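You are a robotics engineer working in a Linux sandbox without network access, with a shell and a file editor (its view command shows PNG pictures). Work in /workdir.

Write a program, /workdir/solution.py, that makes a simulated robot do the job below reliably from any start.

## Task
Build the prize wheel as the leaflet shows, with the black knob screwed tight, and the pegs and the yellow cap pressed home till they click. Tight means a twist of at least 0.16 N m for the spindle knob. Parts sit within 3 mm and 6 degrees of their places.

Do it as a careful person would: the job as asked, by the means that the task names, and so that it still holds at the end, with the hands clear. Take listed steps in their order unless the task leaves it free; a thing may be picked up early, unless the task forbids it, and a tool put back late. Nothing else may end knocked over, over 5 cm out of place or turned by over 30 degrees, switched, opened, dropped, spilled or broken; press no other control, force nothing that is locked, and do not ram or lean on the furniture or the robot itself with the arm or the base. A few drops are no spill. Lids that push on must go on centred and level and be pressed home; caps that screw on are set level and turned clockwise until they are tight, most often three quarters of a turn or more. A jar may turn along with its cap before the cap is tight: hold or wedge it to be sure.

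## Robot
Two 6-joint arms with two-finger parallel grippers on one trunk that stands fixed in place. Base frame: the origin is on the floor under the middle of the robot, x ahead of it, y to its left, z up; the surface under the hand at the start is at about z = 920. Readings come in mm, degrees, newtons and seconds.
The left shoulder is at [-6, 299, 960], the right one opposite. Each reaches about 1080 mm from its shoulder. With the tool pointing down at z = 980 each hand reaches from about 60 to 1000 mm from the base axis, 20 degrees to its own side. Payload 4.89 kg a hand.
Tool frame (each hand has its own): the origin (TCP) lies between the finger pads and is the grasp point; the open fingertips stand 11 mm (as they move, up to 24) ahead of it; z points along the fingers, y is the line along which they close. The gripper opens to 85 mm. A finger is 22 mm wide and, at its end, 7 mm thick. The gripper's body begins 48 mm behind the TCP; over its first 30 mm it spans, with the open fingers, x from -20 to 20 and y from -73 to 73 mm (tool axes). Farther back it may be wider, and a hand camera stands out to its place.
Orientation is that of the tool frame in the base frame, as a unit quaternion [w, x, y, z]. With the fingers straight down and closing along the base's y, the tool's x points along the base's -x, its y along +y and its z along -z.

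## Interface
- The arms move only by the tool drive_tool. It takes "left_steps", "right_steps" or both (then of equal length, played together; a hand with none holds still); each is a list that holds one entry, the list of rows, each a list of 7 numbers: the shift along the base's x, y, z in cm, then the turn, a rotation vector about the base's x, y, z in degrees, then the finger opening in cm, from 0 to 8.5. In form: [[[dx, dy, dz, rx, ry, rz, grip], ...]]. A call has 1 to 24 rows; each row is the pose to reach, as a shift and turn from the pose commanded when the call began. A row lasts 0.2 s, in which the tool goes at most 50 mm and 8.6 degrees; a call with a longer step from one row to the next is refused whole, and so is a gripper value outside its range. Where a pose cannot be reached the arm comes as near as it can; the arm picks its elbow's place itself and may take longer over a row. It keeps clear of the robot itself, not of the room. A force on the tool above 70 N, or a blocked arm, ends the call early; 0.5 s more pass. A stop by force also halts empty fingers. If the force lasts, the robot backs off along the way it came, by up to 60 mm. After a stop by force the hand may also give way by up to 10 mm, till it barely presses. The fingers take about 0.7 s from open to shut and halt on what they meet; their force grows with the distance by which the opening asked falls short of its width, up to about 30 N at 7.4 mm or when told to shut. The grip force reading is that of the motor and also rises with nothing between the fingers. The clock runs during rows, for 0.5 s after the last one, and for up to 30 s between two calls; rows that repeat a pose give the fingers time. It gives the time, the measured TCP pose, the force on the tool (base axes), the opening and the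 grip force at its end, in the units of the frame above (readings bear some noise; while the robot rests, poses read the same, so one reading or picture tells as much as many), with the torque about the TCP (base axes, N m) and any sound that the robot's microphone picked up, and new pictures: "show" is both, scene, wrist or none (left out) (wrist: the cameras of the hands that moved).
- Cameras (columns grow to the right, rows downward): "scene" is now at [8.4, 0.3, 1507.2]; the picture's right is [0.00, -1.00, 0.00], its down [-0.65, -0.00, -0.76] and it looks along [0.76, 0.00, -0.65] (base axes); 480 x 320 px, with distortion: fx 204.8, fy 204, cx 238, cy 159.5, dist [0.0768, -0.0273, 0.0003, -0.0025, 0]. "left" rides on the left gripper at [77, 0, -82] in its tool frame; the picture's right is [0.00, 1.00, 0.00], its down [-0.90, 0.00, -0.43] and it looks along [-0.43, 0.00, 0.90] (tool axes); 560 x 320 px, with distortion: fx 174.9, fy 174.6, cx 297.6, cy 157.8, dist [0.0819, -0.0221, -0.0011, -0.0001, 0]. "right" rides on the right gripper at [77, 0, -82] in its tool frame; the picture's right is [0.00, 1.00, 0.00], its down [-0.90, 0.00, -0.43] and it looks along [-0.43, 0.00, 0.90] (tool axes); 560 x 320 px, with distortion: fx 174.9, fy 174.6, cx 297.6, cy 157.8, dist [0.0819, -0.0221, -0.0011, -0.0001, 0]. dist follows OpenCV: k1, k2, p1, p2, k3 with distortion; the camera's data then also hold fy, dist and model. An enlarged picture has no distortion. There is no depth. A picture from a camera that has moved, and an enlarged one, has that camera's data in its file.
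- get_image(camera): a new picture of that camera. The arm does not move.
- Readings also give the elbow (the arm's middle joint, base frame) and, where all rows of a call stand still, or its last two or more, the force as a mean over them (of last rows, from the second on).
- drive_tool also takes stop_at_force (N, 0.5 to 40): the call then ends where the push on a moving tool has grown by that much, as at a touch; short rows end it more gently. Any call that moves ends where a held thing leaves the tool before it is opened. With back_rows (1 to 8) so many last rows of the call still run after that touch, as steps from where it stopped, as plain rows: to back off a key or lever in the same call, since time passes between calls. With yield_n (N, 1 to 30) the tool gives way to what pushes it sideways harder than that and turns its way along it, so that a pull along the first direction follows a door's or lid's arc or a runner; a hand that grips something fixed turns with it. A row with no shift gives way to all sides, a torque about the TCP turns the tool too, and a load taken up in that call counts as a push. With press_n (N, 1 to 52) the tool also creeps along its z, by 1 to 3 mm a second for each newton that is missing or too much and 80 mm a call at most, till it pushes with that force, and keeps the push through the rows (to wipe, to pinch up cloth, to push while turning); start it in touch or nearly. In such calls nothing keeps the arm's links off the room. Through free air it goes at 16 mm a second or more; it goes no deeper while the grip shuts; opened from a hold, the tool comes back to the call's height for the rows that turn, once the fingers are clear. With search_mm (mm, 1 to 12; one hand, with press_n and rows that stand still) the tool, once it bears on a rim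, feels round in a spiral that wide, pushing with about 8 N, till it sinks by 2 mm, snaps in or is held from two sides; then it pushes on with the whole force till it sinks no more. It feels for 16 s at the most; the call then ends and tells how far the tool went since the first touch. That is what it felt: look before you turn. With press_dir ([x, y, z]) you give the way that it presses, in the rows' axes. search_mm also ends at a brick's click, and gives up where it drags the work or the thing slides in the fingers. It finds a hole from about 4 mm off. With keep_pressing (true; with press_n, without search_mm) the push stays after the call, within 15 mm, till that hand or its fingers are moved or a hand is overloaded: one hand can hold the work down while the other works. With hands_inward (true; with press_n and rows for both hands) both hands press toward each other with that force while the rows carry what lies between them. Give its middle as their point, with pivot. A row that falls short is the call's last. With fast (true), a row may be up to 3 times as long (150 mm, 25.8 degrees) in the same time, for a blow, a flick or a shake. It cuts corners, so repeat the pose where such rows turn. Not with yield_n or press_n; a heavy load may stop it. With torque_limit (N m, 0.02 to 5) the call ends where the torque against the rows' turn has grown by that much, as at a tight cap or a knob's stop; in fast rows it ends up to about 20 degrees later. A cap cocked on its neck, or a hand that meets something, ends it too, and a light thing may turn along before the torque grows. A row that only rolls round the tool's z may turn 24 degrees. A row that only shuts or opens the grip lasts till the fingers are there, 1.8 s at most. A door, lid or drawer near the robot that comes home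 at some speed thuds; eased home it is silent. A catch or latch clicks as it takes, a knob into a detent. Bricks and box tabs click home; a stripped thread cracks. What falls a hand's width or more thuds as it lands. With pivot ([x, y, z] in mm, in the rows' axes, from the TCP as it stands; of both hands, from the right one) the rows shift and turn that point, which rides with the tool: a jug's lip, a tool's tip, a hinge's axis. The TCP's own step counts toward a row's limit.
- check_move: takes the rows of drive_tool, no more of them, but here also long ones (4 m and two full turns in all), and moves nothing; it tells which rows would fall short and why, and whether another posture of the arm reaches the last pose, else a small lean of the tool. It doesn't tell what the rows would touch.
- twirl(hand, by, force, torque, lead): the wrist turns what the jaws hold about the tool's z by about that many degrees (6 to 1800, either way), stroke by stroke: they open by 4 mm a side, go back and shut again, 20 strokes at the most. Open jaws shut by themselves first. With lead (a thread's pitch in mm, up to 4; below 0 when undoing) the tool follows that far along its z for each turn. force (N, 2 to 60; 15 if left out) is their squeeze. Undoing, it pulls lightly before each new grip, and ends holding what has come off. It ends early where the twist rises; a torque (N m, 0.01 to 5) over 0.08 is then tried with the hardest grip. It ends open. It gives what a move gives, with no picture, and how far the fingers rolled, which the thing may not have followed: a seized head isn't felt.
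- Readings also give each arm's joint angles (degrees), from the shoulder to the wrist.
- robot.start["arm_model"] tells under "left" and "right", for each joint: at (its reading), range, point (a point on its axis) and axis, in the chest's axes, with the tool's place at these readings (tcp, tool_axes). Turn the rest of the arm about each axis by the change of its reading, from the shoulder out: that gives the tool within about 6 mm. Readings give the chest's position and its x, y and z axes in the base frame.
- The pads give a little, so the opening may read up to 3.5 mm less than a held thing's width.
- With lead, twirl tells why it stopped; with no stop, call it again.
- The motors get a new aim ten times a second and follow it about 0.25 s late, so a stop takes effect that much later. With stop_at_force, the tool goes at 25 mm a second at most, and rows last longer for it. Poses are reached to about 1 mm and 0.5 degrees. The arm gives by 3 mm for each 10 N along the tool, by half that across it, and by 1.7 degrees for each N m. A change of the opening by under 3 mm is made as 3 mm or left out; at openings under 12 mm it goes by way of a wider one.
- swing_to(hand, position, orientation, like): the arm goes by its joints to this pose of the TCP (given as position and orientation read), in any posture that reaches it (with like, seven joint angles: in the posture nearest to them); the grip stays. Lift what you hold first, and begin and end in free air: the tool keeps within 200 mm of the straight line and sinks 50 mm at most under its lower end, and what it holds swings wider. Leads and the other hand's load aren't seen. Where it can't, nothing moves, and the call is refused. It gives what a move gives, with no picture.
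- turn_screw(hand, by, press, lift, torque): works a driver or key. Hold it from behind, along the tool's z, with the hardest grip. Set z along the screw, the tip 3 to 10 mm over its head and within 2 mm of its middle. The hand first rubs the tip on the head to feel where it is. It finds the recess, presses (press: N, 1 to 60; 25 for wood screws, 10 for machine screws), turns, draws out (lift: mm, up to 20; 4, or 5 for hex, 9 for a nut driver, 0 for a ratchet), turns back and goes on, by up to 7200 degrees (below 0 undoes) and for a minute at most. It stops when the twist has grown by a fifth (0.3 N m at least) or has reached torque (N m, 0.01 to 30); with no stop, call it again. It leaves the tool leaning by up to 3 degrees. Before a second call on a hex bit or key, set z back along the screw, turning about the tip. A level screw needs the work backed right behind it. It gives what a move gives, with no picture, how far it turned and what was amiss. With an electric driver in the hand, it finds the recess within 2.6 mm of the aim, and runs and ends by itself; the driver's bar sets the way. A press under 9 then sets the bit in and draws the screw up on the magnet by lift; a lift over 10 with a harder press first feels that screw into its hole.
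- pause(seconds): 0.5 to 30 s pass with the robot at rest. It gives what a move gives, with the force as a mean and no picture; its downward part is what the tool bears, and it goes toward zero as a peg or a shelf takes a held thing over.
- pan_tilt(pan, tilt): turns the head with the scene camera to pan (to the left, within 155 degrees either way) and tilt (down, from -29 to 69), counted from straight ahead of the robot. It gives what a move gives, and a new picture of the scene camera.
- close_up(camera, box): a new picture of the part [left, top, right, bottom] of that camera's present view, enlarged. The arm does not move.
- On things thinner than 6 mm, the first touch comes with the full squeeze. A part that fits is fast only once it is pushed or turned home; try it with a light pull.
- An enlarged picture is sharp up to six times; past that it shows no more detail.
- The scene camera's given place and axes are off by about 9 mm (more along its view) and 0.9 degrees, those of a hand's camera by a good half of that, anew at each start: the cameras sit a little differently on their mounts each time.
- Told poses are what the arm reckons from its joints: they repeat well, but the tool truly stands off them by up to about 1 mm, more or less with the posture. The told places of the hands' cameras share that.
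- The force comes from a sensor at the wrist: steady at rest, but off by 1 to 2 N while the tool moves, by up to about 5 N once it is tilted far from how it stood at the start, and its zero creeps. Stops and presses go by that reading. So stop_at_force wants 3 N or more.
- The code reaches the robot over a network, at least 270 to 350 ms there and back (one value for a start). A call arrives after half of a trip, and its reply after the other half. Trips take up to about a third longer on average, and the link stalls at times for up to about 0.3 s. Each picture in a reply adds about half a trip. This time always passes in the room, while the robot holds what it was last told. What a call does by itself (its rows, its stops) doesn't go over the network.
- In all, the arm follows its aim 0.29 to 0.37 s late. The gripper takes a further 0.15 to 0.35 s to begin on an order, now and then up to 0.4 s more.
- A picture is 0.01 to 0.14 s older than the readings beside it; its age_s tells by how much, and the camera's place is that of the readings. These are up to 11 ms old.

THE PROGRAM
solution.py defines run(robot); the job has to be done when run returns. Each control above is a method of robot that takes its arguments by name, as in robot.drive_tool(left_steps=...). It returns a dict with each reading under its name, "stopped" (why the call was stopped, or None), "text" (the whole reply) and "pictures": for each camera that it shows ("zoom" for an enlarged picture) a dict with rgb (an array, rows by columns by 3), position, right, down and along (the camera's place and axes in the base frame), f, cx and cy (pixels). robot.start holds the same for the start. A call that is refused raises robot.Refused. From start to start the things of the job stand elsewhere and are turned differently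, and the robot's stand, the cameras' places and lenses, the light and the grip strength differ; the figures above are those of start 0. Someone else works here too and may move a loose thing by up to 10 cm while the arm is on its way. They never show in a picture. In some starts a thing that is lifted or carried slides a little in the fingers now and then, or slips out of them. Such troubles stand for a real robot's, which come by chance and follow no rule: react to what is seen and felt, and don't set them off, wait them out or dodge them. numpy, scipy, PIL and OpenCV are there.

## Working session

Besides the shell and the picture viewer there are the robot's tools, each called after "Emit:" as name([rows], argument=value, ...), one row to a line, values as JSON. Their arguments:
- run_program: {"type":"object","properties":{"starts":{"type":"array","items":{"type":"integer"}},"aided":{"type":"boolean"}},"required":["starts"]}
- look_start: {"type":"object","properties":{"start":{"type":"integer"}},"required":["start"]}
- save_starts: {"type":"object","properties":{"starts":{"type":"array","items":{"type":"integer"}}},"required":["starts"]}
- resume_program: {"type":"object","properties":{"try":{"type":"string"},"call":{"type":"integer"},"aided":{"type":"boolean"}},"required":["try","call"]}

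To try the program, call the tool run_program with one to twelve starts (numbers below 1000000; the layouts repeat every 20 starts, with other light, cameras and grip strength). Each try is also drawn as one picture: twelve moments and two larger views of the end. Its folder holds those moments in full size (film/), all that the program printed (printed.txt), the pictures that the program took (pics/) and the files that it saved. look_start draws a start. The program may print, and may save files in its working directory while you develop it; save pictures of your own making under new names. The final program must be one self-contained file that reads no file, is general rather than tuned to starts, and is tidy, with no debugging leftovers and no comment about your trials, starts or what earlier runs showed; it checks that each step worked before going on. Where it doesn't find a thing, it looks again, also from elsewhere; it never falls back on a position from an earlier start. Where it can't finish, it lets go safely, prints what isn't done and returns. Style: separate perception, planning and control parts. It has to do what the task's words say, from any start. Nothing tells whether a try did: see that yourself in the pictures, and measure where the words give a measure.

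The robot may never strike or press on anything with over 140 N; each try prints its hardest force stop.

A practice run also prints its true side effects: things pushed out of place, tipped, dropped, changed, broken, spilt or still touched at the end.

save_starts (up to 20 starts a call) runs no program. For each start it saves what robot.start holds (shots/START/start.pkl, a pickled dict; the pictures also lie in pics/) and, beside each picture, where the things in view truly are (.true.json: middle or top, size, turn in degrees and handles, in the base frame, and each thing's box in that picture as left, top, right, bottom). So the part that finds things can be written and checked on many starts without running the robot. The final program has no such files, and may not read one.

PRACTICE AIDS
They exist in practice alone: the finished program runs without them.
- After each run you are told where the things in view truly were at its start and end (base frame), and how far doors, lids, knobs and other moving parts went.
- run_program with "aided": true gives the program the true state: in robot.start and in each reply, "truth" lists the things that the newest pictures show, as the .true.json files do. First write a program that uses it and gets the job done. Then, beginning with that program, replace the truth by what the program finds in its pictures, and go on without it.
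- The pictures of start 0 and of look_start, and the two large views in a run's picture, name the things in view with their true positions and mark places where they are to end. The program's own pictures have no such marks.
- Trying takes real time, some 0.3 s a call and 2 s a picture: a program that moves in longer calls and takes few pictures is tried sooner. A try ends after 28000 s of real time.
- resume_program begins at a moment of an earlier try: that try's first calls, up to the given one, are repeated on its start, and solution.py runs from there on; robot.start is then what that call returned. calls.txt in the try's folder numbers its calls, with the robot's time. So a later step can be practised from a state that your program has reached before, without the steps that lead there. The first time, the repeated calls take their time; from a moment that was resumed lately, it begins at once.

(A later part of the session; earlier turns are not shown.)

```bash
cd /workdir; cat src/40_world.py src/50_reach.py src/60_arm.py
```

```text
class World:
    """What is known of the bench: the board, what is built so far, and what still lies about."""

    def __init__(self):
        self.level = BENCH_LEVEL
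        self.board = None           # pose, length, width
        self.built, self.loose, self.holders = [], [], []
        self.strays = set()         # the kinds that may lie anywhere and any way up

    def part(self, kind):
        """The built part of that kind, or None."""
        return next((thing for thing in self.built if thing.kind is kind), None)

    def holder_of(self, thing):
        return next((holder for holder in self.holders if holder.kind is thing.kind
                     and level_distance(holder.pose.p, thing.pose.p) < 8), None)

    def riders(self, carrier):
        return [thing for thing in self.built if thing.carrier is carrier]

    def bodies(self, without=None):
        return [thing.body for thing in self.built + self.loose if thing is not without]

    def obstacles(self, thing=None):
        """What a hand that takes the part keeps clear of, with what may stand round the board."""
        pose, length, width = self.board
        fences = [Block(rectangle(200, width, way * (length / 2 + 250)), -20, 70) for way in (-1, 1)]
        fences.append(Block(rectangle(length, 200, 0, width / 2 + 270), -20, 400))
        if thing and thing.centre[2] < self.level:
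            fences.append(Block(rectangle(length / 2, width / 2), -20, 0))
        own = thing and self.holder_of(thing)
        holders = [(holder.kind.holder, holder.pose) for holder in self.holders if holder is not own]
        return self.bodies(thing) + holders + [(Shape([fence]), pose) for fence in fences]

    def ceiling(self):
        """A height that clears everything on the board."""
        tops = [thing.points[:, 2].max() for thing in self.built + self.loose]
        return max([self.level + PLINTH.height, *tops]) + 16

    def beyond_board(self, point):
        """How far a point lies outside the board's outline (negative: inside)."""
        pose, length, width = self.board
        return float((np.abs(pose.local(point)[:2]) - [length / 2, width / 2]).max())

    def before_board(self, point):
        """Whether a point lies on the bare strip of bench between the board and the robot."""
        pose, length, width = self.board
        x, y, _ = pose.local(point)
        return abs(x) < length / 2 and -250 < y + width / 2 < 0

    def faces(self):
        """The level faces that a part can lie on, from the top down: (height, test of a point)."""
        def face(thing):
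            plate = thing.kind.shape.solids[0]
            return (thing.pose.p[2] + plate.hull[:, 2].max(),
                    lambda point: plate.distance(thing.pose.local(point) * [1, 1, 0] + 5 * Z) < 0)

        faces = [face(thing) for thing in self.built + self.loose
                 if thing.kind in (WHEEL, PLINTH) and thing.pose.lean < 8]
        faces.append((self.level, lambda point: self.beyond_board(point) < 0))
        faces.append((self.level - BOARD_THICKNESS, lambda point: True))
        return sorted(faces, key=lambda entry: -entry[0])

    def ground(self, thing):
        """The height of the face under a part."""
        return next((height for height, covers in self.faces()
                     if height < thing.centre[2] - 1 and covers(thing.centre)), thing.pose.p[2])

    def ground_seen(self, view, pixel):
        """The height of the face on which a part at that pixel would lie."""
        return next(height for height, covers in self.faces()
                    if covers(view.on_level(pixel, height + 7)))

    def shift(self, thing, pose):
        """Moves a built part, with all that it carries."""
        for rider in self.riders(thing):
            self.shift(rider, pose @ thing.pose.inverse() @ rider.pose)
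        thing.pose = pose

    def place(self, thing, pose):
        """Notes a better pose for a loose part, and for the holder that it sits in."""
        holder = self.holder_of(thing) if thing.kind not in self.strays else None
        thing.pose = pose
        if holder and level_distance(holder.pose.p, pose.p) < 12:
            holder.pose = Pose.upright([*pose.p[:2], self.level], pose.yaw)

    def add(self, thing):
        kind = thing.kind
        if (kind.holder and kind not in self.strays and not self.holder_of(thing)
                and sum(holder.kind is kind for holder in self.holders) < in_kit(kind)):
            self.holders.append(Thing(kind, Pose.upright([*thing.pose.p[:2], self.level],
                                                         thing.pose.yaw)))
        self.loose.append(thing)

    def see_wheel(self, view):
        """The loose wheel as a picture shows it, or None."""
        roughs = [spot_wheel(view, self.level)]
        if WHEEL in self.strays:
            roughs += spot_leaning_wheel(view, self.level)
            roughs += [thing.pose for thing in self.loose if thing.kind is WHEEL]
        matches = [fit_wheel(view, rough) for rough in roughs if rough]
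        best = max(matches, key=lambda match: match.support, default=None)
        if not best or best.support < 0.6:
            return None
        pose = best.pose
        if WHEEL not in self.strays or (pose.lean < 2 and abs(pose.p[2] - self.level) < 3):
            pose = Pose.upright([*pose.p[:2], self.level], pose.yaw)
        if abs(wrap(pose.yaw - self.built[0].pose.yaw)) > 90:
            pose = pose @ Pose.upright(0 * Z, 180)
        return Thing(WHEEL, pose)

    def explain(self, view, pixels, kinds, blockers):
        """The small part of one of the kinds that a patch shows, or None."""
        spot = view.on_level(pixels.mean(0), self.level + 15)
        on_board = self.beyond_board(spot) < 25
        things = [explain_laid_out(view, pixels, kind, self.level, blockers)
                  for kind in kinds if on_board]
        things = [thing for thing in things if thing and thing.score > 0.43
                  and (thing.kind not in self.strays or self.holder_of(thing))]
        if not things and (on_board or self.before_board(spot)):
            ground = self.ground_seen(view, pixels.mean(0))
            things = [explain_fallen(view, pixels, kind, ground, blockers)
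                      for kind in kinds if kind in self.strays]
            things = [thing for thing in things if thing and thing.score > 0.4
                      and unhidden(view, thing.points, view.hand).mean() > 0.75]
        return max(things, key=lambda thing: thing.score, default=None)

    def see_small_parts(self, view, known):
        """The small parts that a picture shows, beside the known things or on them."""
        wanted = {step.kind for step in STEPS[len(self.built) - 1:]}
        blockers, things, distinct = [thing.body for thing in known], [], []
        for colour in COLOURS:
            kinds = [kind for kind in SMALL_PARTS if kind.colour == colour and kind in wanted]
            fallen = any(kind in self.strays for kind in kinds)
            for pixels in patches(view, self.level, known, colour, fallen) if kinds else ():
                things.append(self.explain(view, pixels, kinds, blockers))
        for thing in sorted(filter(None, things), key=lambda thing: -thing.score):
            if all(level_distance(thing.centre, other.centre) > 12 for other in distinct):
                distinct.append(thing)
        return distinct

    def see_parts(self, view):
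        """The loose parts that a picture shows."""
        wheel = None if self.part(WHEEL) else self.see_wheel(view)
        found = [wheel] if wheel else []
        for old in self.loose:
            if old.set_down and old.kind is not WHEEL:
                match = fit_resting(view, old, [self.level], self.bodies(old), reach=9)
                if match.support > 0.5:
                    found.append(Thing(old.kind, match.pose, set_down=True))
        unseen_wheel = [] if wheel else [thing for thing in self.loose if thing.kind is WHEEL]
        return found + self.see_small_parts(view, self.built + found + unseen_wheel)

    def notice(self, view):
        """Brings the loose parts in line with a picture."""
        found, unseen = self.see_parts(view), []
        for old in list(self.loose):
            new = next((thing for thing in found if thing.kind is old.kind
                        and level_distance(thing.centre, old.centre) < 10), None)
            if new:
                found.remove(new)
                self.place(old, new.pose)
                old.score, old.set_down = new.score, new.set_down
            elif self.is_gone(view, old):
                self.loose.remove(old)
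            else:
                unseen.append(old)
        for thing in found:
            self.add(thing)
        for old in unseen:
            if self.is_surplus(old):
                self.loose.remove(old)

    def is_surplus(self, thing):
        """Whether the kit's parts of its kind have all been seen about as clearly elsewhere."""
        others = [other for other in self.loose + self.built
                  if other.kind is thing.kind and other is not thing
                  and other.score > min(thing.score - 0.1, 0.6)]
        return len(others) >= in_kit(thing.kind)

    def is_gone(self, view, thing):
        """Whether the picture shows the part's place clearly, and not the part."""
        top = thing.points[thing.points[:, 2] > thing.points[:, 2].max() - 3]
        return (unhidden(view, top, [*self.bodies(thing), *view.hand]).all()
                and colour_share(view, thing.kind.colour, *thing.body) < 0.04)


# ======================================================================================
# Planning
# ======================================================================================

DOWN = np.diag([-1.0, 1.0, -1.0])
WRIST_FLOOR = BENCH_LEVEL + 155     # the wrist's joints stay above what stands on the bench
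WRIST_CEILING = BENCH_LEVEL + 445   # and below what hangs over it


def hand_rotation(yaw=0.0, tilt=0.0):
    """Fingers down and turned by yaw; a positive tilt swings them away from the camera's side."""
    return turn(yaw * Z) @ turn(-tilt * Y) @ DOWN


def swing_and_yaw(R):
    """Splits a hand's rotation into a yaw and the swing that then takes its fingers off plumb."""
    axis = np.cross(-Z, R[:, 2])
    angle = np.degrees(np.arctan2(np.linalg.norm(axis), -R[2, 2]))
    swing = angle * axis / max(np.linalg.norm(axis), 1e-9)
    return swing, heading((turn(-swing) @ R @ DOWN)[:, 0])


@dataclass
class Posture:
    spare: float        # how far the arm is short of stretched out
    roll: float         # of its last joint
    low: float          # the heights of its wrist's joints
    high: float


class Reach:
    """What one arm can reach, from the link lengths in the robot's arm model."""

    def __init__(self, model, chest):
        points, axes = np.array(model["point"]), np.array(model["axis"])
        across = unit(axes[1])
        self.base = points[0] + chest
        self.length = sum(np.linalg.norm(np.cross(points[b] - points[a], across))
                          for a, b in ((1, 3), (3, 4)))
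        self.offset = (points[5] - points[0]) @ across
        self.wrist = abs((points[6] - points[5]) @ axes[5])
        self.tool = abs((points[5] - np.array(model["tcp"])) @ axes[6])
        self.roll_limit = model["range"][6][1] - 6.0

    def heading(self, pose):
        """The direction of the plane in which the arm bends."""
        centre = pose.p - self.tool * pose.R[:, 2] - self.base
        sine = np.clip(self.offset / np.hypot(centre[0], centre[1]), -1, 1)
        return heading(centre) - np.degrees(np.arcsin(sine))

    def posture(self, pose):
        angle, fingers = np.radians(self.heading(pose)), pose.R[:, 2]
        across = np.array([-np.sin(angle), np.cos(angle), 0])
        forward = unit(np.cross(fingers, across))
        outer = pose.p - self.tool * fingers
        inner = outer - self.wrist * forward
        roll = heading([-pose.R[:, 0] @ forward, -pose.R[:, 0] @ np.cross(forward, fingers)])
        return Posture(self.length - np.linalg.norm(np.cross(inner - self.base, across)), roll,
                       *sorted([inner[2], outer[2]]))

    def drawn_in(self, pose):
        """The pose, lowered and drawn towards the shoulder until it is in reach."""
        pose = pose.shifted(min(WRIST_CEILING - self.posture(pose).high, 0) * Z)
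        inward = unit((self.base - pose.p) * [1, 1, 0])
        for _ in range(100):
            if self.posture(pose).spare >= 10:
                break
            pose = pose.shifted(4 * inward)
        return pose

    def between(self, a, b, step):
        """Poses from a (left out) to b, a row apart, that keep the last joint within its range."""
        (swing_a, yaw_a), (swing_b, yaw_b) = swing_and_yaw(a.R), swing_and_yaw(b.R)
        yaw_a, yaw_b = (self.heading(pose) + wrap(yaw - self.heading(pose))
                        for pose, yaw in ((a, yaw_a), (b, yaw_b)))
        distance, swing = np.linalg.norm(b.p - a.p), np.linalg.norm(swing_b - swing_a)
        angle = np.hypot(swing, yaw_b - yaw_a)
        count = int(np.ceil(max(distance / step, angle / 7.8, 1)))
        return [Pose(a.p + s * (b.p - a.p), turn(swing_a + s * (swing_b - swing_a))
                     @ hand_rotation(yaw_a + s * (yaw_b - yaw_a)))
                for s in np.arange(1, count + 1) / count]


# ======================================================================================
# Control
# ======================================================================================

GIVE = 0.3          # mm per N by which the arm gives along the tool
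MOST_ROWS = 24


class Setback(Exception):
    """Something went wrong that another go may mend."""


def pose_of(reply, side):
    w, x, y, z = reply[side + "_orientation"]
    return Pose(reply[side + "_position"], Rotation.from_quat([x, y, z, w]).as_matrix())


def enlarge(robot, name, lens, camera, points, margin):
    """An enlarged picture round the points; lens is any plain picture of that camera."""
    size = np.array(lens["rgb"].shape[1::-1])
    low, high = np.zeros(2), size
    if points is not None:
        seen = camera.local(points)
        depth = np.maximum(seen[:, 2:], 30.0)
        flat = seen[:, :2] / depth
        squared = np.minimum((flat ** 2).sum(1, keepdims=True), 2.0)
        k1, k2 = lens.get("dist", (0, 0))[:2]
        pixels = [lens["cx"], lens["cy"]] + lens["f"] * flat * (1 + k1 * squared + k2 * squared ** 2)
        spare = margin * lens["f"] / depth
        low, high = (pixels - spare).min(0), (pixels + spare).max(0)
    half = size / 2 * np.clip(((high - low) / size).max(), 1 / 6, 1)
    middle = np.clip((low + high) / 2, half, size - half)
    box = [int(round(value)) for value in (*(middle - half), *(middle + half))]
    return robot.close_up(camera=name, box=box)["pictures"]["zoom"]


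class Arm:
    """One arm with its gripper and camera."""

    def __init__(self, robot, side):
        self.robot, self.side = robot, side
        start = robot.start
        self.reach = Reach(start["arm_model"][side], np.array(start["chest position"]))
        self.reply = start
        self.aim = self.pose
        self.opening = min(self.width, 85.0)
        self.lens = start["pictures"][side]
        self.told_camera = self.pose.inverse() @ View(self.lens).told
        self.mount = None
        self.clicked = False
        self.tare()

    @property
    def pose(self):
        return pose_of(self.reply, self.side)

    @property
    def width(self):
        return float(self.reply[self.side + "_grip_width"])

    @property
    def let_slip(self):
        return "left the tool" in str(self.reply.get("stopped"))

    def tare(self):
        """Takes the present force reading as that of free air."""
        self.rest = np.array(self.reply[self.side + "_contact_force"], float)

    @property
    def force(self):
        return self.reply[self.side + "_contact_force"] - self.rest

    @property
    def moment(self):
        return np.array(self.reply[self.side + "_moment"], float)

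    @property
    def camera(self):
        """The camera's pose in the tool frame."""
        return self.told_camera @ (self.mount or Pose())

    def drive(self, steps, **options):
        """Plays (pose, opening) steps; returns why they were stopped, or None."""
        for first in range(0, len(steps), MOST_ROWS):
            part = steps[first:first + MOST_ROWS]
            rows = [[float(value) for value in (*(pose.p - self.aim.p) / 10,
                                                *turn_vector(pose.R @ self.aim.R.T), opening / 10)]
                    for pose, opening in part]
            if self.send(rows, *part[-1], options):
                return self.reply["stopped"]
        return None

    def send(self, rows, goal, opening, options):
        """One call of the robot; returns why it was stopped, or None."""
        try:
            self.reply = self.robot.drive_tool(**{self.side + "_steps": [rows]}, **options)
        except self.robot.Refused as refusal:
            raise Setback(f"a move was refused ({refusal})") from refusal
        self.aim, self.opening = goal, opening
        self.clicked |= any(word in str(self.reply.get("heard")) for word in ("snap", "click"))
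        self.follow(options)
        return self.reply["stopped"]

    def follow(self, options):
        """Keeps aim equal to the pose that the robot counts the next rows from."""
        pose, stopped = self.pose, self.reply["stopped"]
        if stopped and "row's line" in stopped:
            self.aim = Pose([*self.aim.p[:2], pose.p[2]], self.aim.R)
        elif stopped:
            self.aim = pose
        elif "press_n" in options:
            self.aim = Pose([*self.aim.p[:2], pose.p[2] - GIVE * self.force[2]], self.aim.R)
        elif np.linalg.norm(self.force) < 3:
            drift = turn_vector(pose.R @ self.aim.R.T)
            share = 0.2 if np.linalg.norm(pose.p - self.aim.p) < 1.5 else 1.0
            self.aim = Pose(self.aim.p + share * (pose.p - self.aim.p), turn(share * drift) @ self.aim.R)

    def move(self, *waypoints, opening=None, step=45.0, **options):
        """Goes through the waypoints, at most step mm a row."""
        opening = self.opening if opening is None else opening
        poses = []
        for a, b in zip((self.aim, *waypoints), waypoints):
            poses += self.reach.between(a, b, step)
        return self.drive([(pose, opening) for pose in poses], **options)

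    def unload(self):
        """Lets go of the push that the hand puts on what it touches."""
        if np.linalg.norm(self.force) > 3:
            self.move(self.aim.shifted(self.force * GIVE * [0.5, 0.5, 1]))

    def roll(self, angle, rise=0.0, row=23.0, **options):
        """Turns the plumb tool about its own axis, anticlockwise as seen from above."""
        count = max(int(np.ceil(abs(angle) / row)), 1)
        shares = np.arange(1, count + 1) / count
        rows = [[0.0, 0.0, float(rise * s / 10), 0.0, 0.0, float(angle * s), self.opening / 10]
                for s in shares]
        goal = self.aim.turned(angle * Z, self.aim.p).shifted(rise * Z)
        return self.send(rows, goal, self.opening, options)

    def set_opening(self, opening):
        self.drive([(self.aim, opening)])

    def press(self, force, **options):
        """Pushes straight down with that force."""
        rows = 2 if "search_mm" in options else 4
        return self.drive([(self.aim, self.opening)] * rows, press_n=float(force),
                          press_dir=[0, 0, -1], **options)

    def look(self, points=None, margin=10.0):
        """A view of the hand's camera, enlarged round the points."""
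        picture = enlarge(self.robot, self.side, self.lens, self.pose @ self.camera,
                          None if points is None else np.atleast_2d(points), margin)
        return View(picture, self.mount, (gripper_shape(self.width), self.pose))
```

```bash
cd /workdir; cat src/55_plan.py
```

```text
PEEK_RISE = 70.0        # how far above its carrier a part is held for a look, at the most
LEAST_ROOM = 1.0
TIP_CLEARANCE = 1.0
TILTS = range(-60, 41, 10)      # at which the gripper's body stays off the ground


@lru_cache(maxsize=None)
def gripper_points(opening):
    """Points over the gripper's faces, in the tool frame."""
    clouds = []
    for box in gripper_boxes(opening):
        spacing = 4 if box[2][1] > -20 else 8 if box[2][1] > -90 else 14
        ticks = [np.linspace(low, high, 2 + int((high - low) / spacing)) for low, high in box]
        points = np.stack(np.meshgrid(*ticks), -1).reshape(-1, 3)
        clouds.append(points[np.isclose(points[:, :, None], box).any((1, 2))])
    return np.vstack(clouds)


def room(hand, opening, bodies):
    """The least gap between the gripper and the bodies as it comes down to a pose, up to 10 mm."""
    points, least = hand.place(gripper_points(round(opening))), 10.0
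    for shape, pose in bodies:
        low, high = pose.place(shape.hull).min(0) - 10, pose.place(shape.hull).max(0) + 10
        near = points[(points[:, :2] > low[:2]).all(1) & (points < high).all(1)]
        if len(near):
            least = min(least, shape.distance(pose.local(np.vstack([near, near + 20 * Z]))).min())
    return least


@dataclass
class Grip:
    """How a hand takes a part: turned by yaw, tilted, and shifted along its own x against it.

    A direct grip takes the part to its seat; any other only to a free spot, to set it right.
    """
    yaw: float
    tilt: float
    shift: float = 0.0
    direct: bool = False
    endwise: bool = False       # whether it takes a lying part by its two ends
    side: str = ""
    gap: float = 7.0            # beside each finger as the hand comes down

    def width(self, kind):
        return kind.height if self.endwise else kind.width

    def opening(self, kind):
        return self.width(kind) + 2 * self.gap

    def rotation(self, thing):
        R = squared(thing).R
        return (R @ turn(-90 * Y) @ turn(90 * Z) if self.endwise else R) @ hand_rotation(self.yaw, self.tilt)

    def hand(self, thing, ground):
        kind, R, angle = thing.kind, self.rotation(thing), np.radians(self.tilt)
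        reach_down = 11 * (abs(np.cos(angle)) + abs(np.sin(angle)))
        height = kind.tip + reach_down
        if thing.pose.lean > 45 and kind is not WHEEL:
            height = kind.height / 2 if self.endwise else max(kind.height / 2, 2 + reach_down)
        pads = pad_middle(self.width(kind)) - self.shift * X
        hand = Pose(thing.pose.place([kind.grip_x, 0, height]) - R @ pads, R)
        points = gripper_points(round(self.width(kind)))
        gaps = hand.place(points)[:, 2] - ground - np.where(points[:, 2] > -20, TIP_CLEARANCE, 8)
        return hand.shifted(max(-gaps.min(), 0) * Z)


def squared(thing):
    """A part's pose, spun about its own axis as its shape allows so that its y lies level."""
    pose, step = thing.pose, thing.kind.flats or 1
    if pose.lean < 2 or thing.kind is ARROW:
        return pose
    spin = -heading(pose.R[2, :2] * [-1, 1])
    return pose @ Pose.upright(0 * Z, step * round(spin / step))


def stands(thing):
    return thing.pose.lean < 3.5


def bite(thing, hand, width):
    """The length (mm) of a part's spine that would lie well within the pads."""
    x, _, z = hand.local(thing.pose.place(thing.kind.spine)).T
    margin = 2.5 * np.linalg.norm(np.cross(thing.pose.R[:, 2], hand.R[:, 2]))
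    return int(((np.abs(x) < 11) & (z < fingertip(width) - margin) & (z > fingertip(width) - 36)).sum())


def by_its_ends(held):
    return abs(held.R[1, 2]) > 0.7


def between_pads(kind, held):
    """A part's pose in the tool frame once the pads have centred and squared it."""
    axis, pads = held.R[:, 2], pad_middle(kind.width)
    held = held.turned(np.degrees(np.cross(axis, axis * (Y if by_its_ends(held) else X + Z))), pads)
    if kind.flats:
        held = held.turned(wrap(heading(held.R[1, [1, 0]] * [1, -1]), 90) * held.R[:, 2], held.p)
    return held.shifted(-held.place(kind.height / 2 * Z)[1] * Y)


def look_rise(kind):
    """How far above its grip the hand looks at a part."""
    return max(45.0, kind.height - kind.tip + 20)


def strain(reach, hand, rise):
    """A cost for working at a pose and up to rise above it; infinite if it is out of reach."""
    down, up = reach.posture(hand), reach.posture(hand.shifted(rise * Z))
    spare = min(down.spare, up.spare)
    if spare < 12 or abs(down.roll) > reach.roll_limit or down.low < WRIST_FLOOR:
        return np.inf
    return (0.008 * abs(down.roll) + 0.05 * max(45 - spare, 0)
            + 0.05 * max(up.high - WRIST_CEILING, 0) + 0.004 * level_distance(hand.p, reach.base))


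def crowding(hand, opening, bodies):
    gap = room(hand, opening, bodies)
    return np.inf if gap < LEAST_ROOM else 0.8 * max(6 - gap, 0)


def cheapest(options, extra, enough=np.inf):
    """Of (cost, option) pairs the one that costs least with extra(option), which is slow, added.

    enough: after how many feasible options to look no further.
    """
    best = (np.inf, None)
    for cost, option in sorted(options, key=lambda entry: entry[0]):
        if cost >= best[0] or enough <= 0:
            break
        cost += extra(option)
        enough -= cost < np.inf
        best = min(best, (cost, option), key=lambda entry: entry[0])
    return best


def seat_pose(world, step, spin=0.0):
    carrier = world.part(step.carrier).pose
    return Pose.upright(carrier.place(step.seat), carrier.yaw + spin)


def plan_spin(world, step, reach, held):
    """How to turn the held part against its carrier, so that the hand can seat it: cost, spin."""
    kind, bodies = step.kind, world.obstacles()
    hands = {spin: seat_pose(world, step, spin) @ held.inverse()
             for spin in np.arange(0, 360, kind.period or 15)}
    rise = max(step.depth + 0.6 * PEEK_RISE, world.ceiling() - seat_pose(world, step).p[2])
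    return cheapest([(strain(reach, hand, rise), spin) for spin, hand in hands.items()],
                    lambda spin: crowding(hands[spin], kind.width + 10, bodies))


def yaws(kind):
    return np.arange(0, 360, kind.flats or 15)


def direct_grips(thing):
    """Grips for a standing part, with their costs."""
    tilts = (0,) if thing.kind is KNOB else range(-30, 31, 10)
    return [(0.12 * abs(tilt), Grip(yaw, tilt, direct=True))
            for yaw, tilt in product(yaws(thing.kind), tilts) if stands(thing)]


def from_above(thing, grips):
    """Those of the grips in which the hand comes from above, with their costs."""
    found = []
    for grip in grips:
        R = grip.rotation(thing)
        slant, steepness = np.degrees(np.arcsin(np.clip([abs(R[2, 1]), -R[2, 2]], -1, 1)))
        if slant < 25 and steepness > 28:
            off_plumb = np.array([90 - steepness, rest_tilt(grip.tilt)])
            askew = slant + abs(grip.shift) + grip.endwise * abs(wrap(grip.yaw, 180))
            found.append((0.2 * askew + off_plumb @ off_plumb / 900, grip))
    return found


def righting_grips(thing):
    """Grips for a part in any pose that let the hand stand it up, with their costs."""
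    return from_above(thing, [Grip(*way) for way in product(yaws(thing.kind), TILTS)])


def freeing_grips(thing):
    """Grips that at least let the hand lay a part elsewhere, with their costs."""
    ways = product(yaws(thing.kind), range(-140, 131, 10), (0, -7, 7, -20, 20))
    grips = [Grip(*way) for way in ways]
    if not thing.kind.period and abs(thing.pose.lean - 90) < 25:
        ways = product((0, 15, 165, 180, 195, 345), TILTS, (0, -5, 5, -9, 9))
        grips += [Grip(*way, endwise=True) for way in ways]
    return from_above(thing, grips)


def rest_tilt(tilt):
    """The hand's tilt as it puts down a part against which it is tilted by so much."""
    return tilt if TILTS[0] - 5 < tilt < TILTS[-1] + 5 else tilt - 90 * np.sign(tilt)


def access(thing, grip, reach, ground, bodies):
    """A cost for getting at a part with a grip; infinite if that can't be done."""
    kind, hand = thing.kind, grip.hand(thing, ground)
    length = bite(thing, hand, grip.width(kind))
    cost = strain(reach, hand, look_rise(kind) + 25) + 0.4 * max(8 - length, 0)
    if length < 4 or cost == np.inf:
        return np.inf
    return cost + crowding(hand, grip.opening(kind), bodies)


def plan_grip(world, step, thing, reaches, surcharge):
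    """The best grip for a part, or None. surcharge(grip) adds to a grip's cost."""
    kind, bodies, ground = thing.kind, world.obstacles(thing), world.ground(thing)
    seatings = {}

    def extra(grip):
        reach = reaches[grip.side]
        cost = access(thing, grip, reach, ground, bodies)
        if cost == np.inf or not grip.direct:
            return cost
        key = (grip.side, grip.tilt, grip.yaw if kind.period else 0)
        if key not in seatings:
            held = grip.hand(thing, ground).inverse() @ thing.pose
            seatings[key] = plan_spin(world, step, reach, held)[0]
        return cost + seatings[key]

    for ways in (direct_grips, righting_grips, freeing_grips):
        options = []
        for side, (cost, way), gap in product(reaches, ways(thing), (7.0, 3.5)):
            grip = replace(way, side=side, gap=gap)
            options.append((cost + 0.5 * (7 - gap) + surcharge(grip), grip))
        grip = cheapest(options, extra)[1]
        if grip:
            return grip
    return None


def free_spots(world, radius):
    """Spots on the board with room for a part of that radius, and the room to spare round it."""
    board, length, width = world.board
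    outlines = [cv2.convexHull(np.float32(pose.place(shape.hull)[:, :2]))
                for shape, pose in world.obstacles()]
    for x, y in product(*(np.arange(-half, half, 20) for half in (length / 2, width / 2))):
        spot = np.r_[board.place([x, y, 0])[:2], world.level]
        gaps = [-cv2.pointPolygonTest(outline, tuple(spot[:2]), True) for outline in outlines]
        spare = min(*gaps, -world.beyond_board(spot)) - radius
        if spare > 6:
            yield spot, spare


def plan_rest(world, reach, held, opening, near):
    """A hand pose that puts the held part on a free spot, or None.

    It stands the part up if the grip allows; else it lays it where it can be stood up next.
    """
    kind, axis = held.kind, held.pose.R[:, 2]
    tilt = 90 if by_its_ends(held.pose) else heading([-axis[2], -axis[0]])
    lying = rest_tilt(tilt) != tilt
    options, plinth, bodies = [], world.built[0].pose.p, world.obstacles()
    spots = list(free_spots(world, np.linalg.norm((kind.shape.hull - kind.middle)[:, :2 + lying], axis=1).max()))
    for yaw in range(0, 360, 30):
        R = hand_rotation(yaw, rest_tilt(tilt))
        foot = np.r_[(R @ held.centre)[:2], (held.points @ R.T)[:, 2].min()]
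        for spot, spare in spots:
            hand, facing = Pose(spot - foot, R), R @ axis @ unit(spot - reach.base)
            cost = 0.008 * (level_distance(spot, near) + level_distance(spot, plinth))
            options.append((cost + 0.1 * max(50 - spare, 0) + 3 * facing, hand))

    def extra(hand):
        cost, thing = strain(reach, hand, 100), Thing(kind, hand @ held.pose)
        if cost < np.inf:
            cost += crowding(hand, opening, bodies)
        if cost < np.inf and lying:
            cost += cheapest(righting_grips(thing),
                             lambda grip: access(thing, grip, reach, world.level, bodies), 1)[0]
        return cost

    return cheapest(options, extra, enough=40)[1]


def route(reach, start, goal, ceiling, load):
    """Waypoints up, across and down that keep the load (tool frame) over the ceiling."""
    if level_distance(start.p, goal.p) < 8 and np.linalg.norm(turn_vector(goal.R @ start.R.T)) < 8:
        return [goal]
    turning = reach.between(Pose(goal.p, start.R), goal, 1.0)
    lowest = min((load @ pose.R.T)[:, 2].min() for pose in (start, *turning))
    up, over = (reach.drawn_in(pose.shifted(max(ceiling - lowest - pose.p[2], 0) * Z))
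                for pose in (start, goal))
    return [up, up, over, over, goal]


def vantage(reach, camera, target, distance, yaw=0.0, tilt=0.0, aim=(-0.2, 0.0)):
    """A hand pose from which its camera sees the target that far off, in a direction of the tool."""
    R = hand_rotation(reach.heading(Pose(target, DOWN)) + yaw, tilt)
    return reach.drawn_in(Pose(target - R @ (distance * unit(np.array([*aim, 1])) + camera.p), R))


def clearest_view(world, thing, camera, hands, skip=0):
    """Of some hand poses, one that has room and whose camera sees most of a part.

    skip: how many of the best to pass over.
    """
    def merit(hand):
        eye = (hand @ camera).p
        rays = thing.points[::4, None] + np.linspace(0.05, 1, 25)[:, None] * (eye - thing.points[::4, None])
        gaps = np.min([shape.distance(pose.local(rays)) for shape, pose in world.bodies(thing)], 0)
        return round((gaps.min(1) > -0.5).mean(), 1)

    raised = [next((hand.shifted(rise * Z) for rise in range(0, 80, 10)
                    if room(hand.shifted(rise * Z), 85, world.obstacles()) > 8), None) for hand in hands]
    ranked = sorted(filter(None, raised), key=merit, reverse=True) or [hands[0].shifted(80 * Z)]
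    return ranked[skip % len(ranked)]


def peek_rise(step, entry, camera):
    """How high over the entry the part is held so that it no longer hides it from the camera."""
    marks = 7 * np.array([X, -X, Y, -Y])
    for rise in np.arange(12, PEEK_RISE + 1, 4):
        spots = (marks - rise * Z) @ entry.R
        rays = spots[:, None] + np.linspace(0, 1, 80)[:, None] * (camera - spots)[:, None]
        if step.kind.shape.distance(rays).min() > 0.5:
            return rise
    return 25.0
```

```bash
cd /workdir; sed -n 1,330p src/70_job.py
```

```text
# ======================================================================================
# The job
# ======================================================================================

OPEN = 85.0
PITCH = 1.25            # of the spindle's thread
TIGHT = 0.25            # N m to which the knob is screwed, well over the 0.16 asked for
CALIBRATION_VIEWS = [dict(distance=225, aim=(-0.3, 0)),
                     dict(distance=225, yaw=-70, aim=(-0.3, 0.3)),
                     dict(distance=245, tilt=28, aim=(-0.05, 0)),
                     dict(distance=225, yaw=70, aim=(-0.3, -0.3))]


def around(point, reach):
    return point + reach * np.array([X + Y, X - Y, Y - X, -X - Y])


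class Mover:
    """Moves one arm at a time over the board, and watches what it holds."""

    def __init__(self, robot):
        self.robot, self.world = robot, World()
        self.arms = {side: Arm(robot, side) for side in ("left", "right")}
        self.arm = self.arms["left"]    # the one at work; the other is parked
        self.holding = None             # the part in the fingers, with its pose in the tool frame
        self.held_width = 0.0
        self.held_at = None             # where it was last known to be in them
        self.lost_at = None             # about where a part has left them unasked

    def travel(self, goal, opening=None):
        """Takes the working hand to a pose, over everything on the board."""
        arm = self.arm
        load = gripper_points(round(arm.width))
        if self.holding:
            load = np.vstack([load, self.holding.points])
        stopped = arm.move(*route(arm.reach, arm.aim, goal, self.world.ceiling(), load),
                           opening=opening, step=30.0 if self.holding else 45.0)
        self.check_hold()
        if stopped:
            raise Setback("the hand was stopped on its way")

    def look_from(self, target, distance, **how):
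        self.travel(vantage(self.arm.reach, self.arm.camera, target, distance, **how), OPEN)

    def park(self):
        base = self.arm.reach.base
        self.travel(Pose(base + [385, 150 * np.sign(base[1]), 160], DOWN), OPEN)

    def check_hold(self):
        arm, held = self.arm, self.holding
        if not held:
            return
        if arm.let_slip or abs(arm.width - self.held_width) > 2.5:
            arm.set_opening(0.0)
            self.held_width = arm.width
            if arm.width > 0.6 * held.kind.width:
                raise Setback(f"the {held.kind.name} has shifted in the fingers")
            self.give_up_hold((self.held_at + arm.pose.p) / 2)
            raise Setback(f"the {held.kind.name} has slipped out of the fingers")
        self.held_at = arm.pose.p

    def give_up_hold(self, near):
        """Lets go of a part whose place is not known for sure."""
        self.world.strays.add(self.holding.kind)
        self.lost_at = np.r_[near[:2], self.world.level]
        self.let_go()

    def let_go(self):
        """Opens the fingers a little, and lifts them clear."""
        self.arm.set_opening(min(self.arm.width + 11, OPEN))
        self.holding = None
        self.lift_clear()

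    def lift_clear(self):
        arm = self.arm
        lowest = arm.aim.place(gripper_points(round(arm.width)))[:, 2].min()
        rise = max(self.world.ceiling() + 15 - lowest, 0)
        arm.move(arm.aim.shifted(min(rise, 30) * Z), arm.reach.drawn_in(arm.aim.shifted(rise * Z)),
                 step=20.0)

    def lift(self, height):
        """Raises the held part, but never by force."""
        arm, kind = self.arm, self.holding.kind
        arm.unload()
        stuck = height > 0 and arm.move(arm.aim.shifted(height * Z), step=5.0, stop_at_force=10.0)
        self.check_hold()
        if stuck:
            arm.unload()
            self.give_up_hold(arm.pose.p)
            raise Setback(f"the {kind.name} is stuck")

    def lower(self, height, step):
        """Lowers the hand by a height, until it touches; returns whether it did."""
        touched = height > 0 and self.arm.move(self.arm.aim.shifted(-height * Z), step=step,
                                               stop_at_force=6.0)
        self.check_hold()
        return bool(touched)

    def push(self, force, **options):
        self.arm.press(force, **options)
        self.check_hold()


class Finder(Mover):
    """Finds the kit and its parts with the cameras."""

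    def __init__(self, robot):
        super().__init__(robot)
        self.levels = {}            # the board's height as each calibrated hand measures it
        self.oriented = False       # whether the working hand has its own measure of the plinth
        self.surveys = Counter()    # how often each stretch of the bench was looked over

    def use(self, side):
        """Puts that arm to work, with its camera calibrated and its own measure of the plinth."""
        if self.arm.side != side:
            self.park()
            self.arm, self.oriented = self.arms[side], False
        if side not in self.levels:
            self.calibrate()
        self.world.level = self.levels[side]
        if self.world.built and not self.oriented:
            plinth = self.world.built[0]
            self.world.shift(plinth, Pose([*plinth.pose.p[:2], self.world.level], plinth.pose.R))
            self.look_from(plinth.pose.place(25 * X + 30 * Z), 250)
            self.inspect()
        self.oriented = True

    def usable_sides(self):
        """A camera can only be calibrated while the wheel is level and its place is known."""
        wheel_astray = WHEEL in self.world.strays and not self.world.part(WHEEL)
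        return [side for side in self.arms if side in self.levels or not wheel_astray]

    def nearest_side(self, point):
        return min(self.usable_sides(),
                   key=lambda side: level_distance(self.arms[side].reach.base, point))

    def scan_bench(self):
        """A view of the head's camera in which the wheel and the plinth show."""
        for pan, tilt, reach in ((0, 38, 560), (0, 40, 900), (25, 38, 560), (-25, 38, 560)):
            lens = self.robot.pan_tilt(pan=pan, tilt=tilt)["pictures"]["scene"]
            ahead = turn(pan * Z) @ (750 * X) + BENCH_LEVEL * Z
            view = View(enlarge(self.robot, "scene", lens, View(lens).told,
                                ahead + reach * np.array([Y, -Y]), 60))
            if spot_wheel(view, BENCH_LEVEL) and spot_plinth(view, BENCH_LEVEL):
                return view
        raise Setback("the kit is not to be seen")

    def find_kit(self):
        world = self.world
        for self.arm in self.arms.values():
            self.park()
        scene = self.scan_bench()
        world.loose = [Thing(WHEEL, spot_wheel(scene, BENCH_LEVEL))]
        self.arm = self.arms[self.nearest_side(world.loose[0].pose.p)]
        self.use(self.arm.side)
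        rough = spot_plinth(scene, world.level)
        for yaw in (0, 60, -60):
            self.look_from(rough.p, 260, yaw=yaw)
            view = self.arm.look(around(rough.p, 110), 15)
            plate = spot_plinth(view, world.level)
            match = plate and fit_plinth(view, plate)
            if match and match.support > 0.6:
                break
        else:
            raise Setback("the plinth is not to be seen")
        board, length, width = spot_board(scene, world.level, rough.p)
        world.board = (board.shifted(plate.p - rough.p), length, width)
        world.built = [Thing(PLINTH, match.pose)]
        world.holders = [Thing(PLINTH, match.pose)]

    def calibrate(self):
        """Measures how the working hand's camera sits on its mount, by four views of the wheel."""
        arm, world = self.arm, self.world
        wheel = next((thing for thing in world.built + world.loose if thing.kind is WHEEL), None)
        if not wheel:
            raise Setback("the wheel is not to be seen")
        riders = [thing.body for thing in world.riders(wheel)]
        if wheel in world.loose:
            self.look_from(wheel.pose.p, 295, aim=(-0.3, 0))
            view = arm.look(around(wheel.pose.p, 170))
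            rough = spot_wheel(view, world.level)
            if not rough:
                raise Setback("the wheel is not to be seen")
            pose = fit_wheel(view, rough, heights=range(-10, 41, 8)).pose
            wheel.pose, world.level = Pose.upright(pose.p, pose.yaw), pose.p[2]
        views, matches = [], []
        for how in CALIBRATION_VIEWS:
            self.look_from(wheel.pose.place(10 * Z), **how)
            views.append(arm.look(wheel.points, 14))
            matches.append(fit_wheel(views[-1], wheel.pose, riders, (-8, -4, 0, 4, 8)))
            if matches[-1].support < 0.55:
                raise Setback("the wheel is not where it was")
        mount, pose, disagreement = calibrate(views, matches, wheel.pose)
        if disagreement > 1.0:
            raise Setback("the views of the wheel disagree")
        arm.mount = mount
        self.levels[arm.side] = pose.p[2] - (wheel.pose.p[2] - world.level)
        if wheel in world.loose:
            wheel.pose = Pose.upright(pose.p, pose.yaw)

    def survey(self, spot, **how):
        self.look_from(spot, 275, aim=(-0.3, 0), **how)
        self.world.notice(self.arm.look(around(spot, 150), 10))

    def search(self, kind):
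        """Looks the bench over, from ever other places, until a part of that kind is known."""
        world = self.world
        board, length, width = world.board
        halves = [(way * length / 4, 0) for way in (-1, 1)]
        thirds = [(way * length / 3, 0) for way in (-1, 0, 1)]
        before = [(x, -width / 2 - 90) for x, _ in thirds]
        for places, yaw in ((halves, 0), (thirds, 150), (before, 0), (thirds, -75), (thirds, 75)):
            spots = {place: board.place([*place, 0]) for place in places}
            for place in sorted(places, key=lambda place: (
                    self.surveys[place], level_distance(spots[place], self.arm.aim.p))):
                if any(thing.kind is kind for thing in world.loose):
                    return
                self.use(self.nearest_side(spots[place]))
                self.survey(spots[place], yaw=yaw)
                self.surveys[place] += 1
            if not any(thing.kind is kind for thing in world.loose):
                world.strays.add(kind)
        if not any(thing.kind is kind for thing in world.loose):
            raise Setback(f"no {kind.name} is to be seen")

    def inspect(self):
        """Looks at what is built, and follows the plinth and the wheel; returns the view."""
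        world = self.world
        plinth, wheel = world.built[0], world.part(WHEEL)
        view = self.arm.look(np.vstack([thing.points for thing in world.built]), 5)
        match = refine(view, *plinth.body, TURNING, world.bodies(plinth), reach=3)
        if match.support > 0.6:
            world.shift(plinth, match.pose)
        if wheel:
            pose = follow_sectors(view, wheel.pose)
            for reach in (3.0, 1.6):
                match = refine(view, WHEEL.shape, pose, TURNING, world.bodies(wheel), reach=reach)
                pose = match.pose
            if match.support > 0.6:
                world.shift(wheel, pose)
        return view

    def measure(self, thing):
        """Takes a close look at a loose part, and notes its exact pose."""
        world, kind = self.world, thing.kind
        view = self.arm.look(thing.points, 6)
        holder = world.holder_of(thing)
        if kind in world.strays and not (thing.set_down or holder and stands(thing)):
            alike = [other for other in world.see_parts(view) if other.kind is kind
                     and level_distance(other.centre, thing.centre) < 15]
            pose = alike[0].pose if alike else None
        else:
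            blockers = world.bodies(thing) + ([(kind.holder, holder.pose)] if holder else [])
            match = fit_resting(view, thing, {world.level, world.level + kind.raised}, blockers)
            pose = match.pose if match.support > 0.5 else None
        if not pose:
            world.loose.remove(thing)
            raise Setback(f"the {kind.name} is not where it was")
        world.place(thing, pose)


class Fetcher(Finder):
    """Takes parts up, and sets right those that have fallen or shifted."""

    def __init__(self, robot):
        super().__init__(robot)
        self.failed = []            # the grips that have failed in the present step
        self.looks = 0              # how often a fallen part was looked at in it

    def plan(self, step, thing, sides):
        def surcharge(grip):
            alike = sum(other.side == grip.side and abs(wrap(other.yaw - grip.yaw, 180)) < 20
                        for other in self.failed)
            return 3.0 * alike + 1.5 * (grip.side != self.arm.side)

        reaches = {side: self.arms[side].reach for side in sides}
        return plan_grip(self.world, step, thing, reaches, surcharge)

    def choose(self, step):
        """The part to take for a step, and the grip if there is one."""
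        world = self.world
        self.search(step.kind)
        things = sorted((thing for thing in world.loose if thing.kind is step.kind),
                        key=lambda thing: (thing.score < 0.5, not thing.set_down,
                                           level_distance(thing.centre, world.built[0].pose.p)))
        for thing in things:
            grip = self.plan(step, thing, self.usable_sides())
            if grip:
                return thing, grip
        return things[0], None

    def approach(self, step):
        """Brings the open hand over a part and measures that from there; returns part and grip."""
        world, kind = self.world, step.kind
        thing, grip = self.choose(step)
        for _ in range(5):
            self.use(grip.side if grip else self.nearest_side(thing.centre))
            if grip and grip.direct:
                hand = grip.hand(thing, world.ground(thing))
                self.travel(hand.shifted(look_rise(kind) * Z), grip.opening(kind))
            else:
                self.look_at(thing)
            expected = thing.centre
            world.notice(self.arm.look(around(thing.centre, 70), 15))
            if thing in world.loose and level_distance(thing.centre, expected) < 15:
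                break
            thing, grip = self.choose(step)
        self.measure(thing)
        return thing, grip

    def look_at(self, thing):
        """Takes the hand to where its camera has a close view of a part, past the plinth."""
        reach, distance = self.arm.reach, 210 if thing.kind is WHEEL else 145
        poses = [vantage(reach, self.arm.camera, thing.centre, distance, yaw, aim=(-0.45, 0))
                 for yaw in (0, 45, -45, 90, -90, 135, -135)]
        self.travel(clearest_view(self.world, thing, self.arm.camera, poses, self.looks), OPEN)
        self.looks += 1

    def reach_for(self, thing, grip, ground):
        """Lowers the open fingers round a part; close over the ground they go by touch."""
        arm, hand, opening = self.arm, grip.hand(thing, ground), grip.opening(thing.kind)
        tips, shut_tips = (hand.place(gripper_points(round(width)))[:, 2].min()
                           for width in (opening, grip.width(thing.kind)))
        self.travel(hand.shifted((thing.points[:, 2].max() + 6 - tips) * Z), opening)
        overshoot = tips - ground + 2.5 if shut_tips < ground + 2 else 0.0
        if arm.move(hand.shifted(-overshoot * Z), step=3.0 if overshoot else 5.0, stop_at_force=5.0):
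            if arm.pose.p[2] > hand.p[2] + 2.5:
                self.lift_clear()
```

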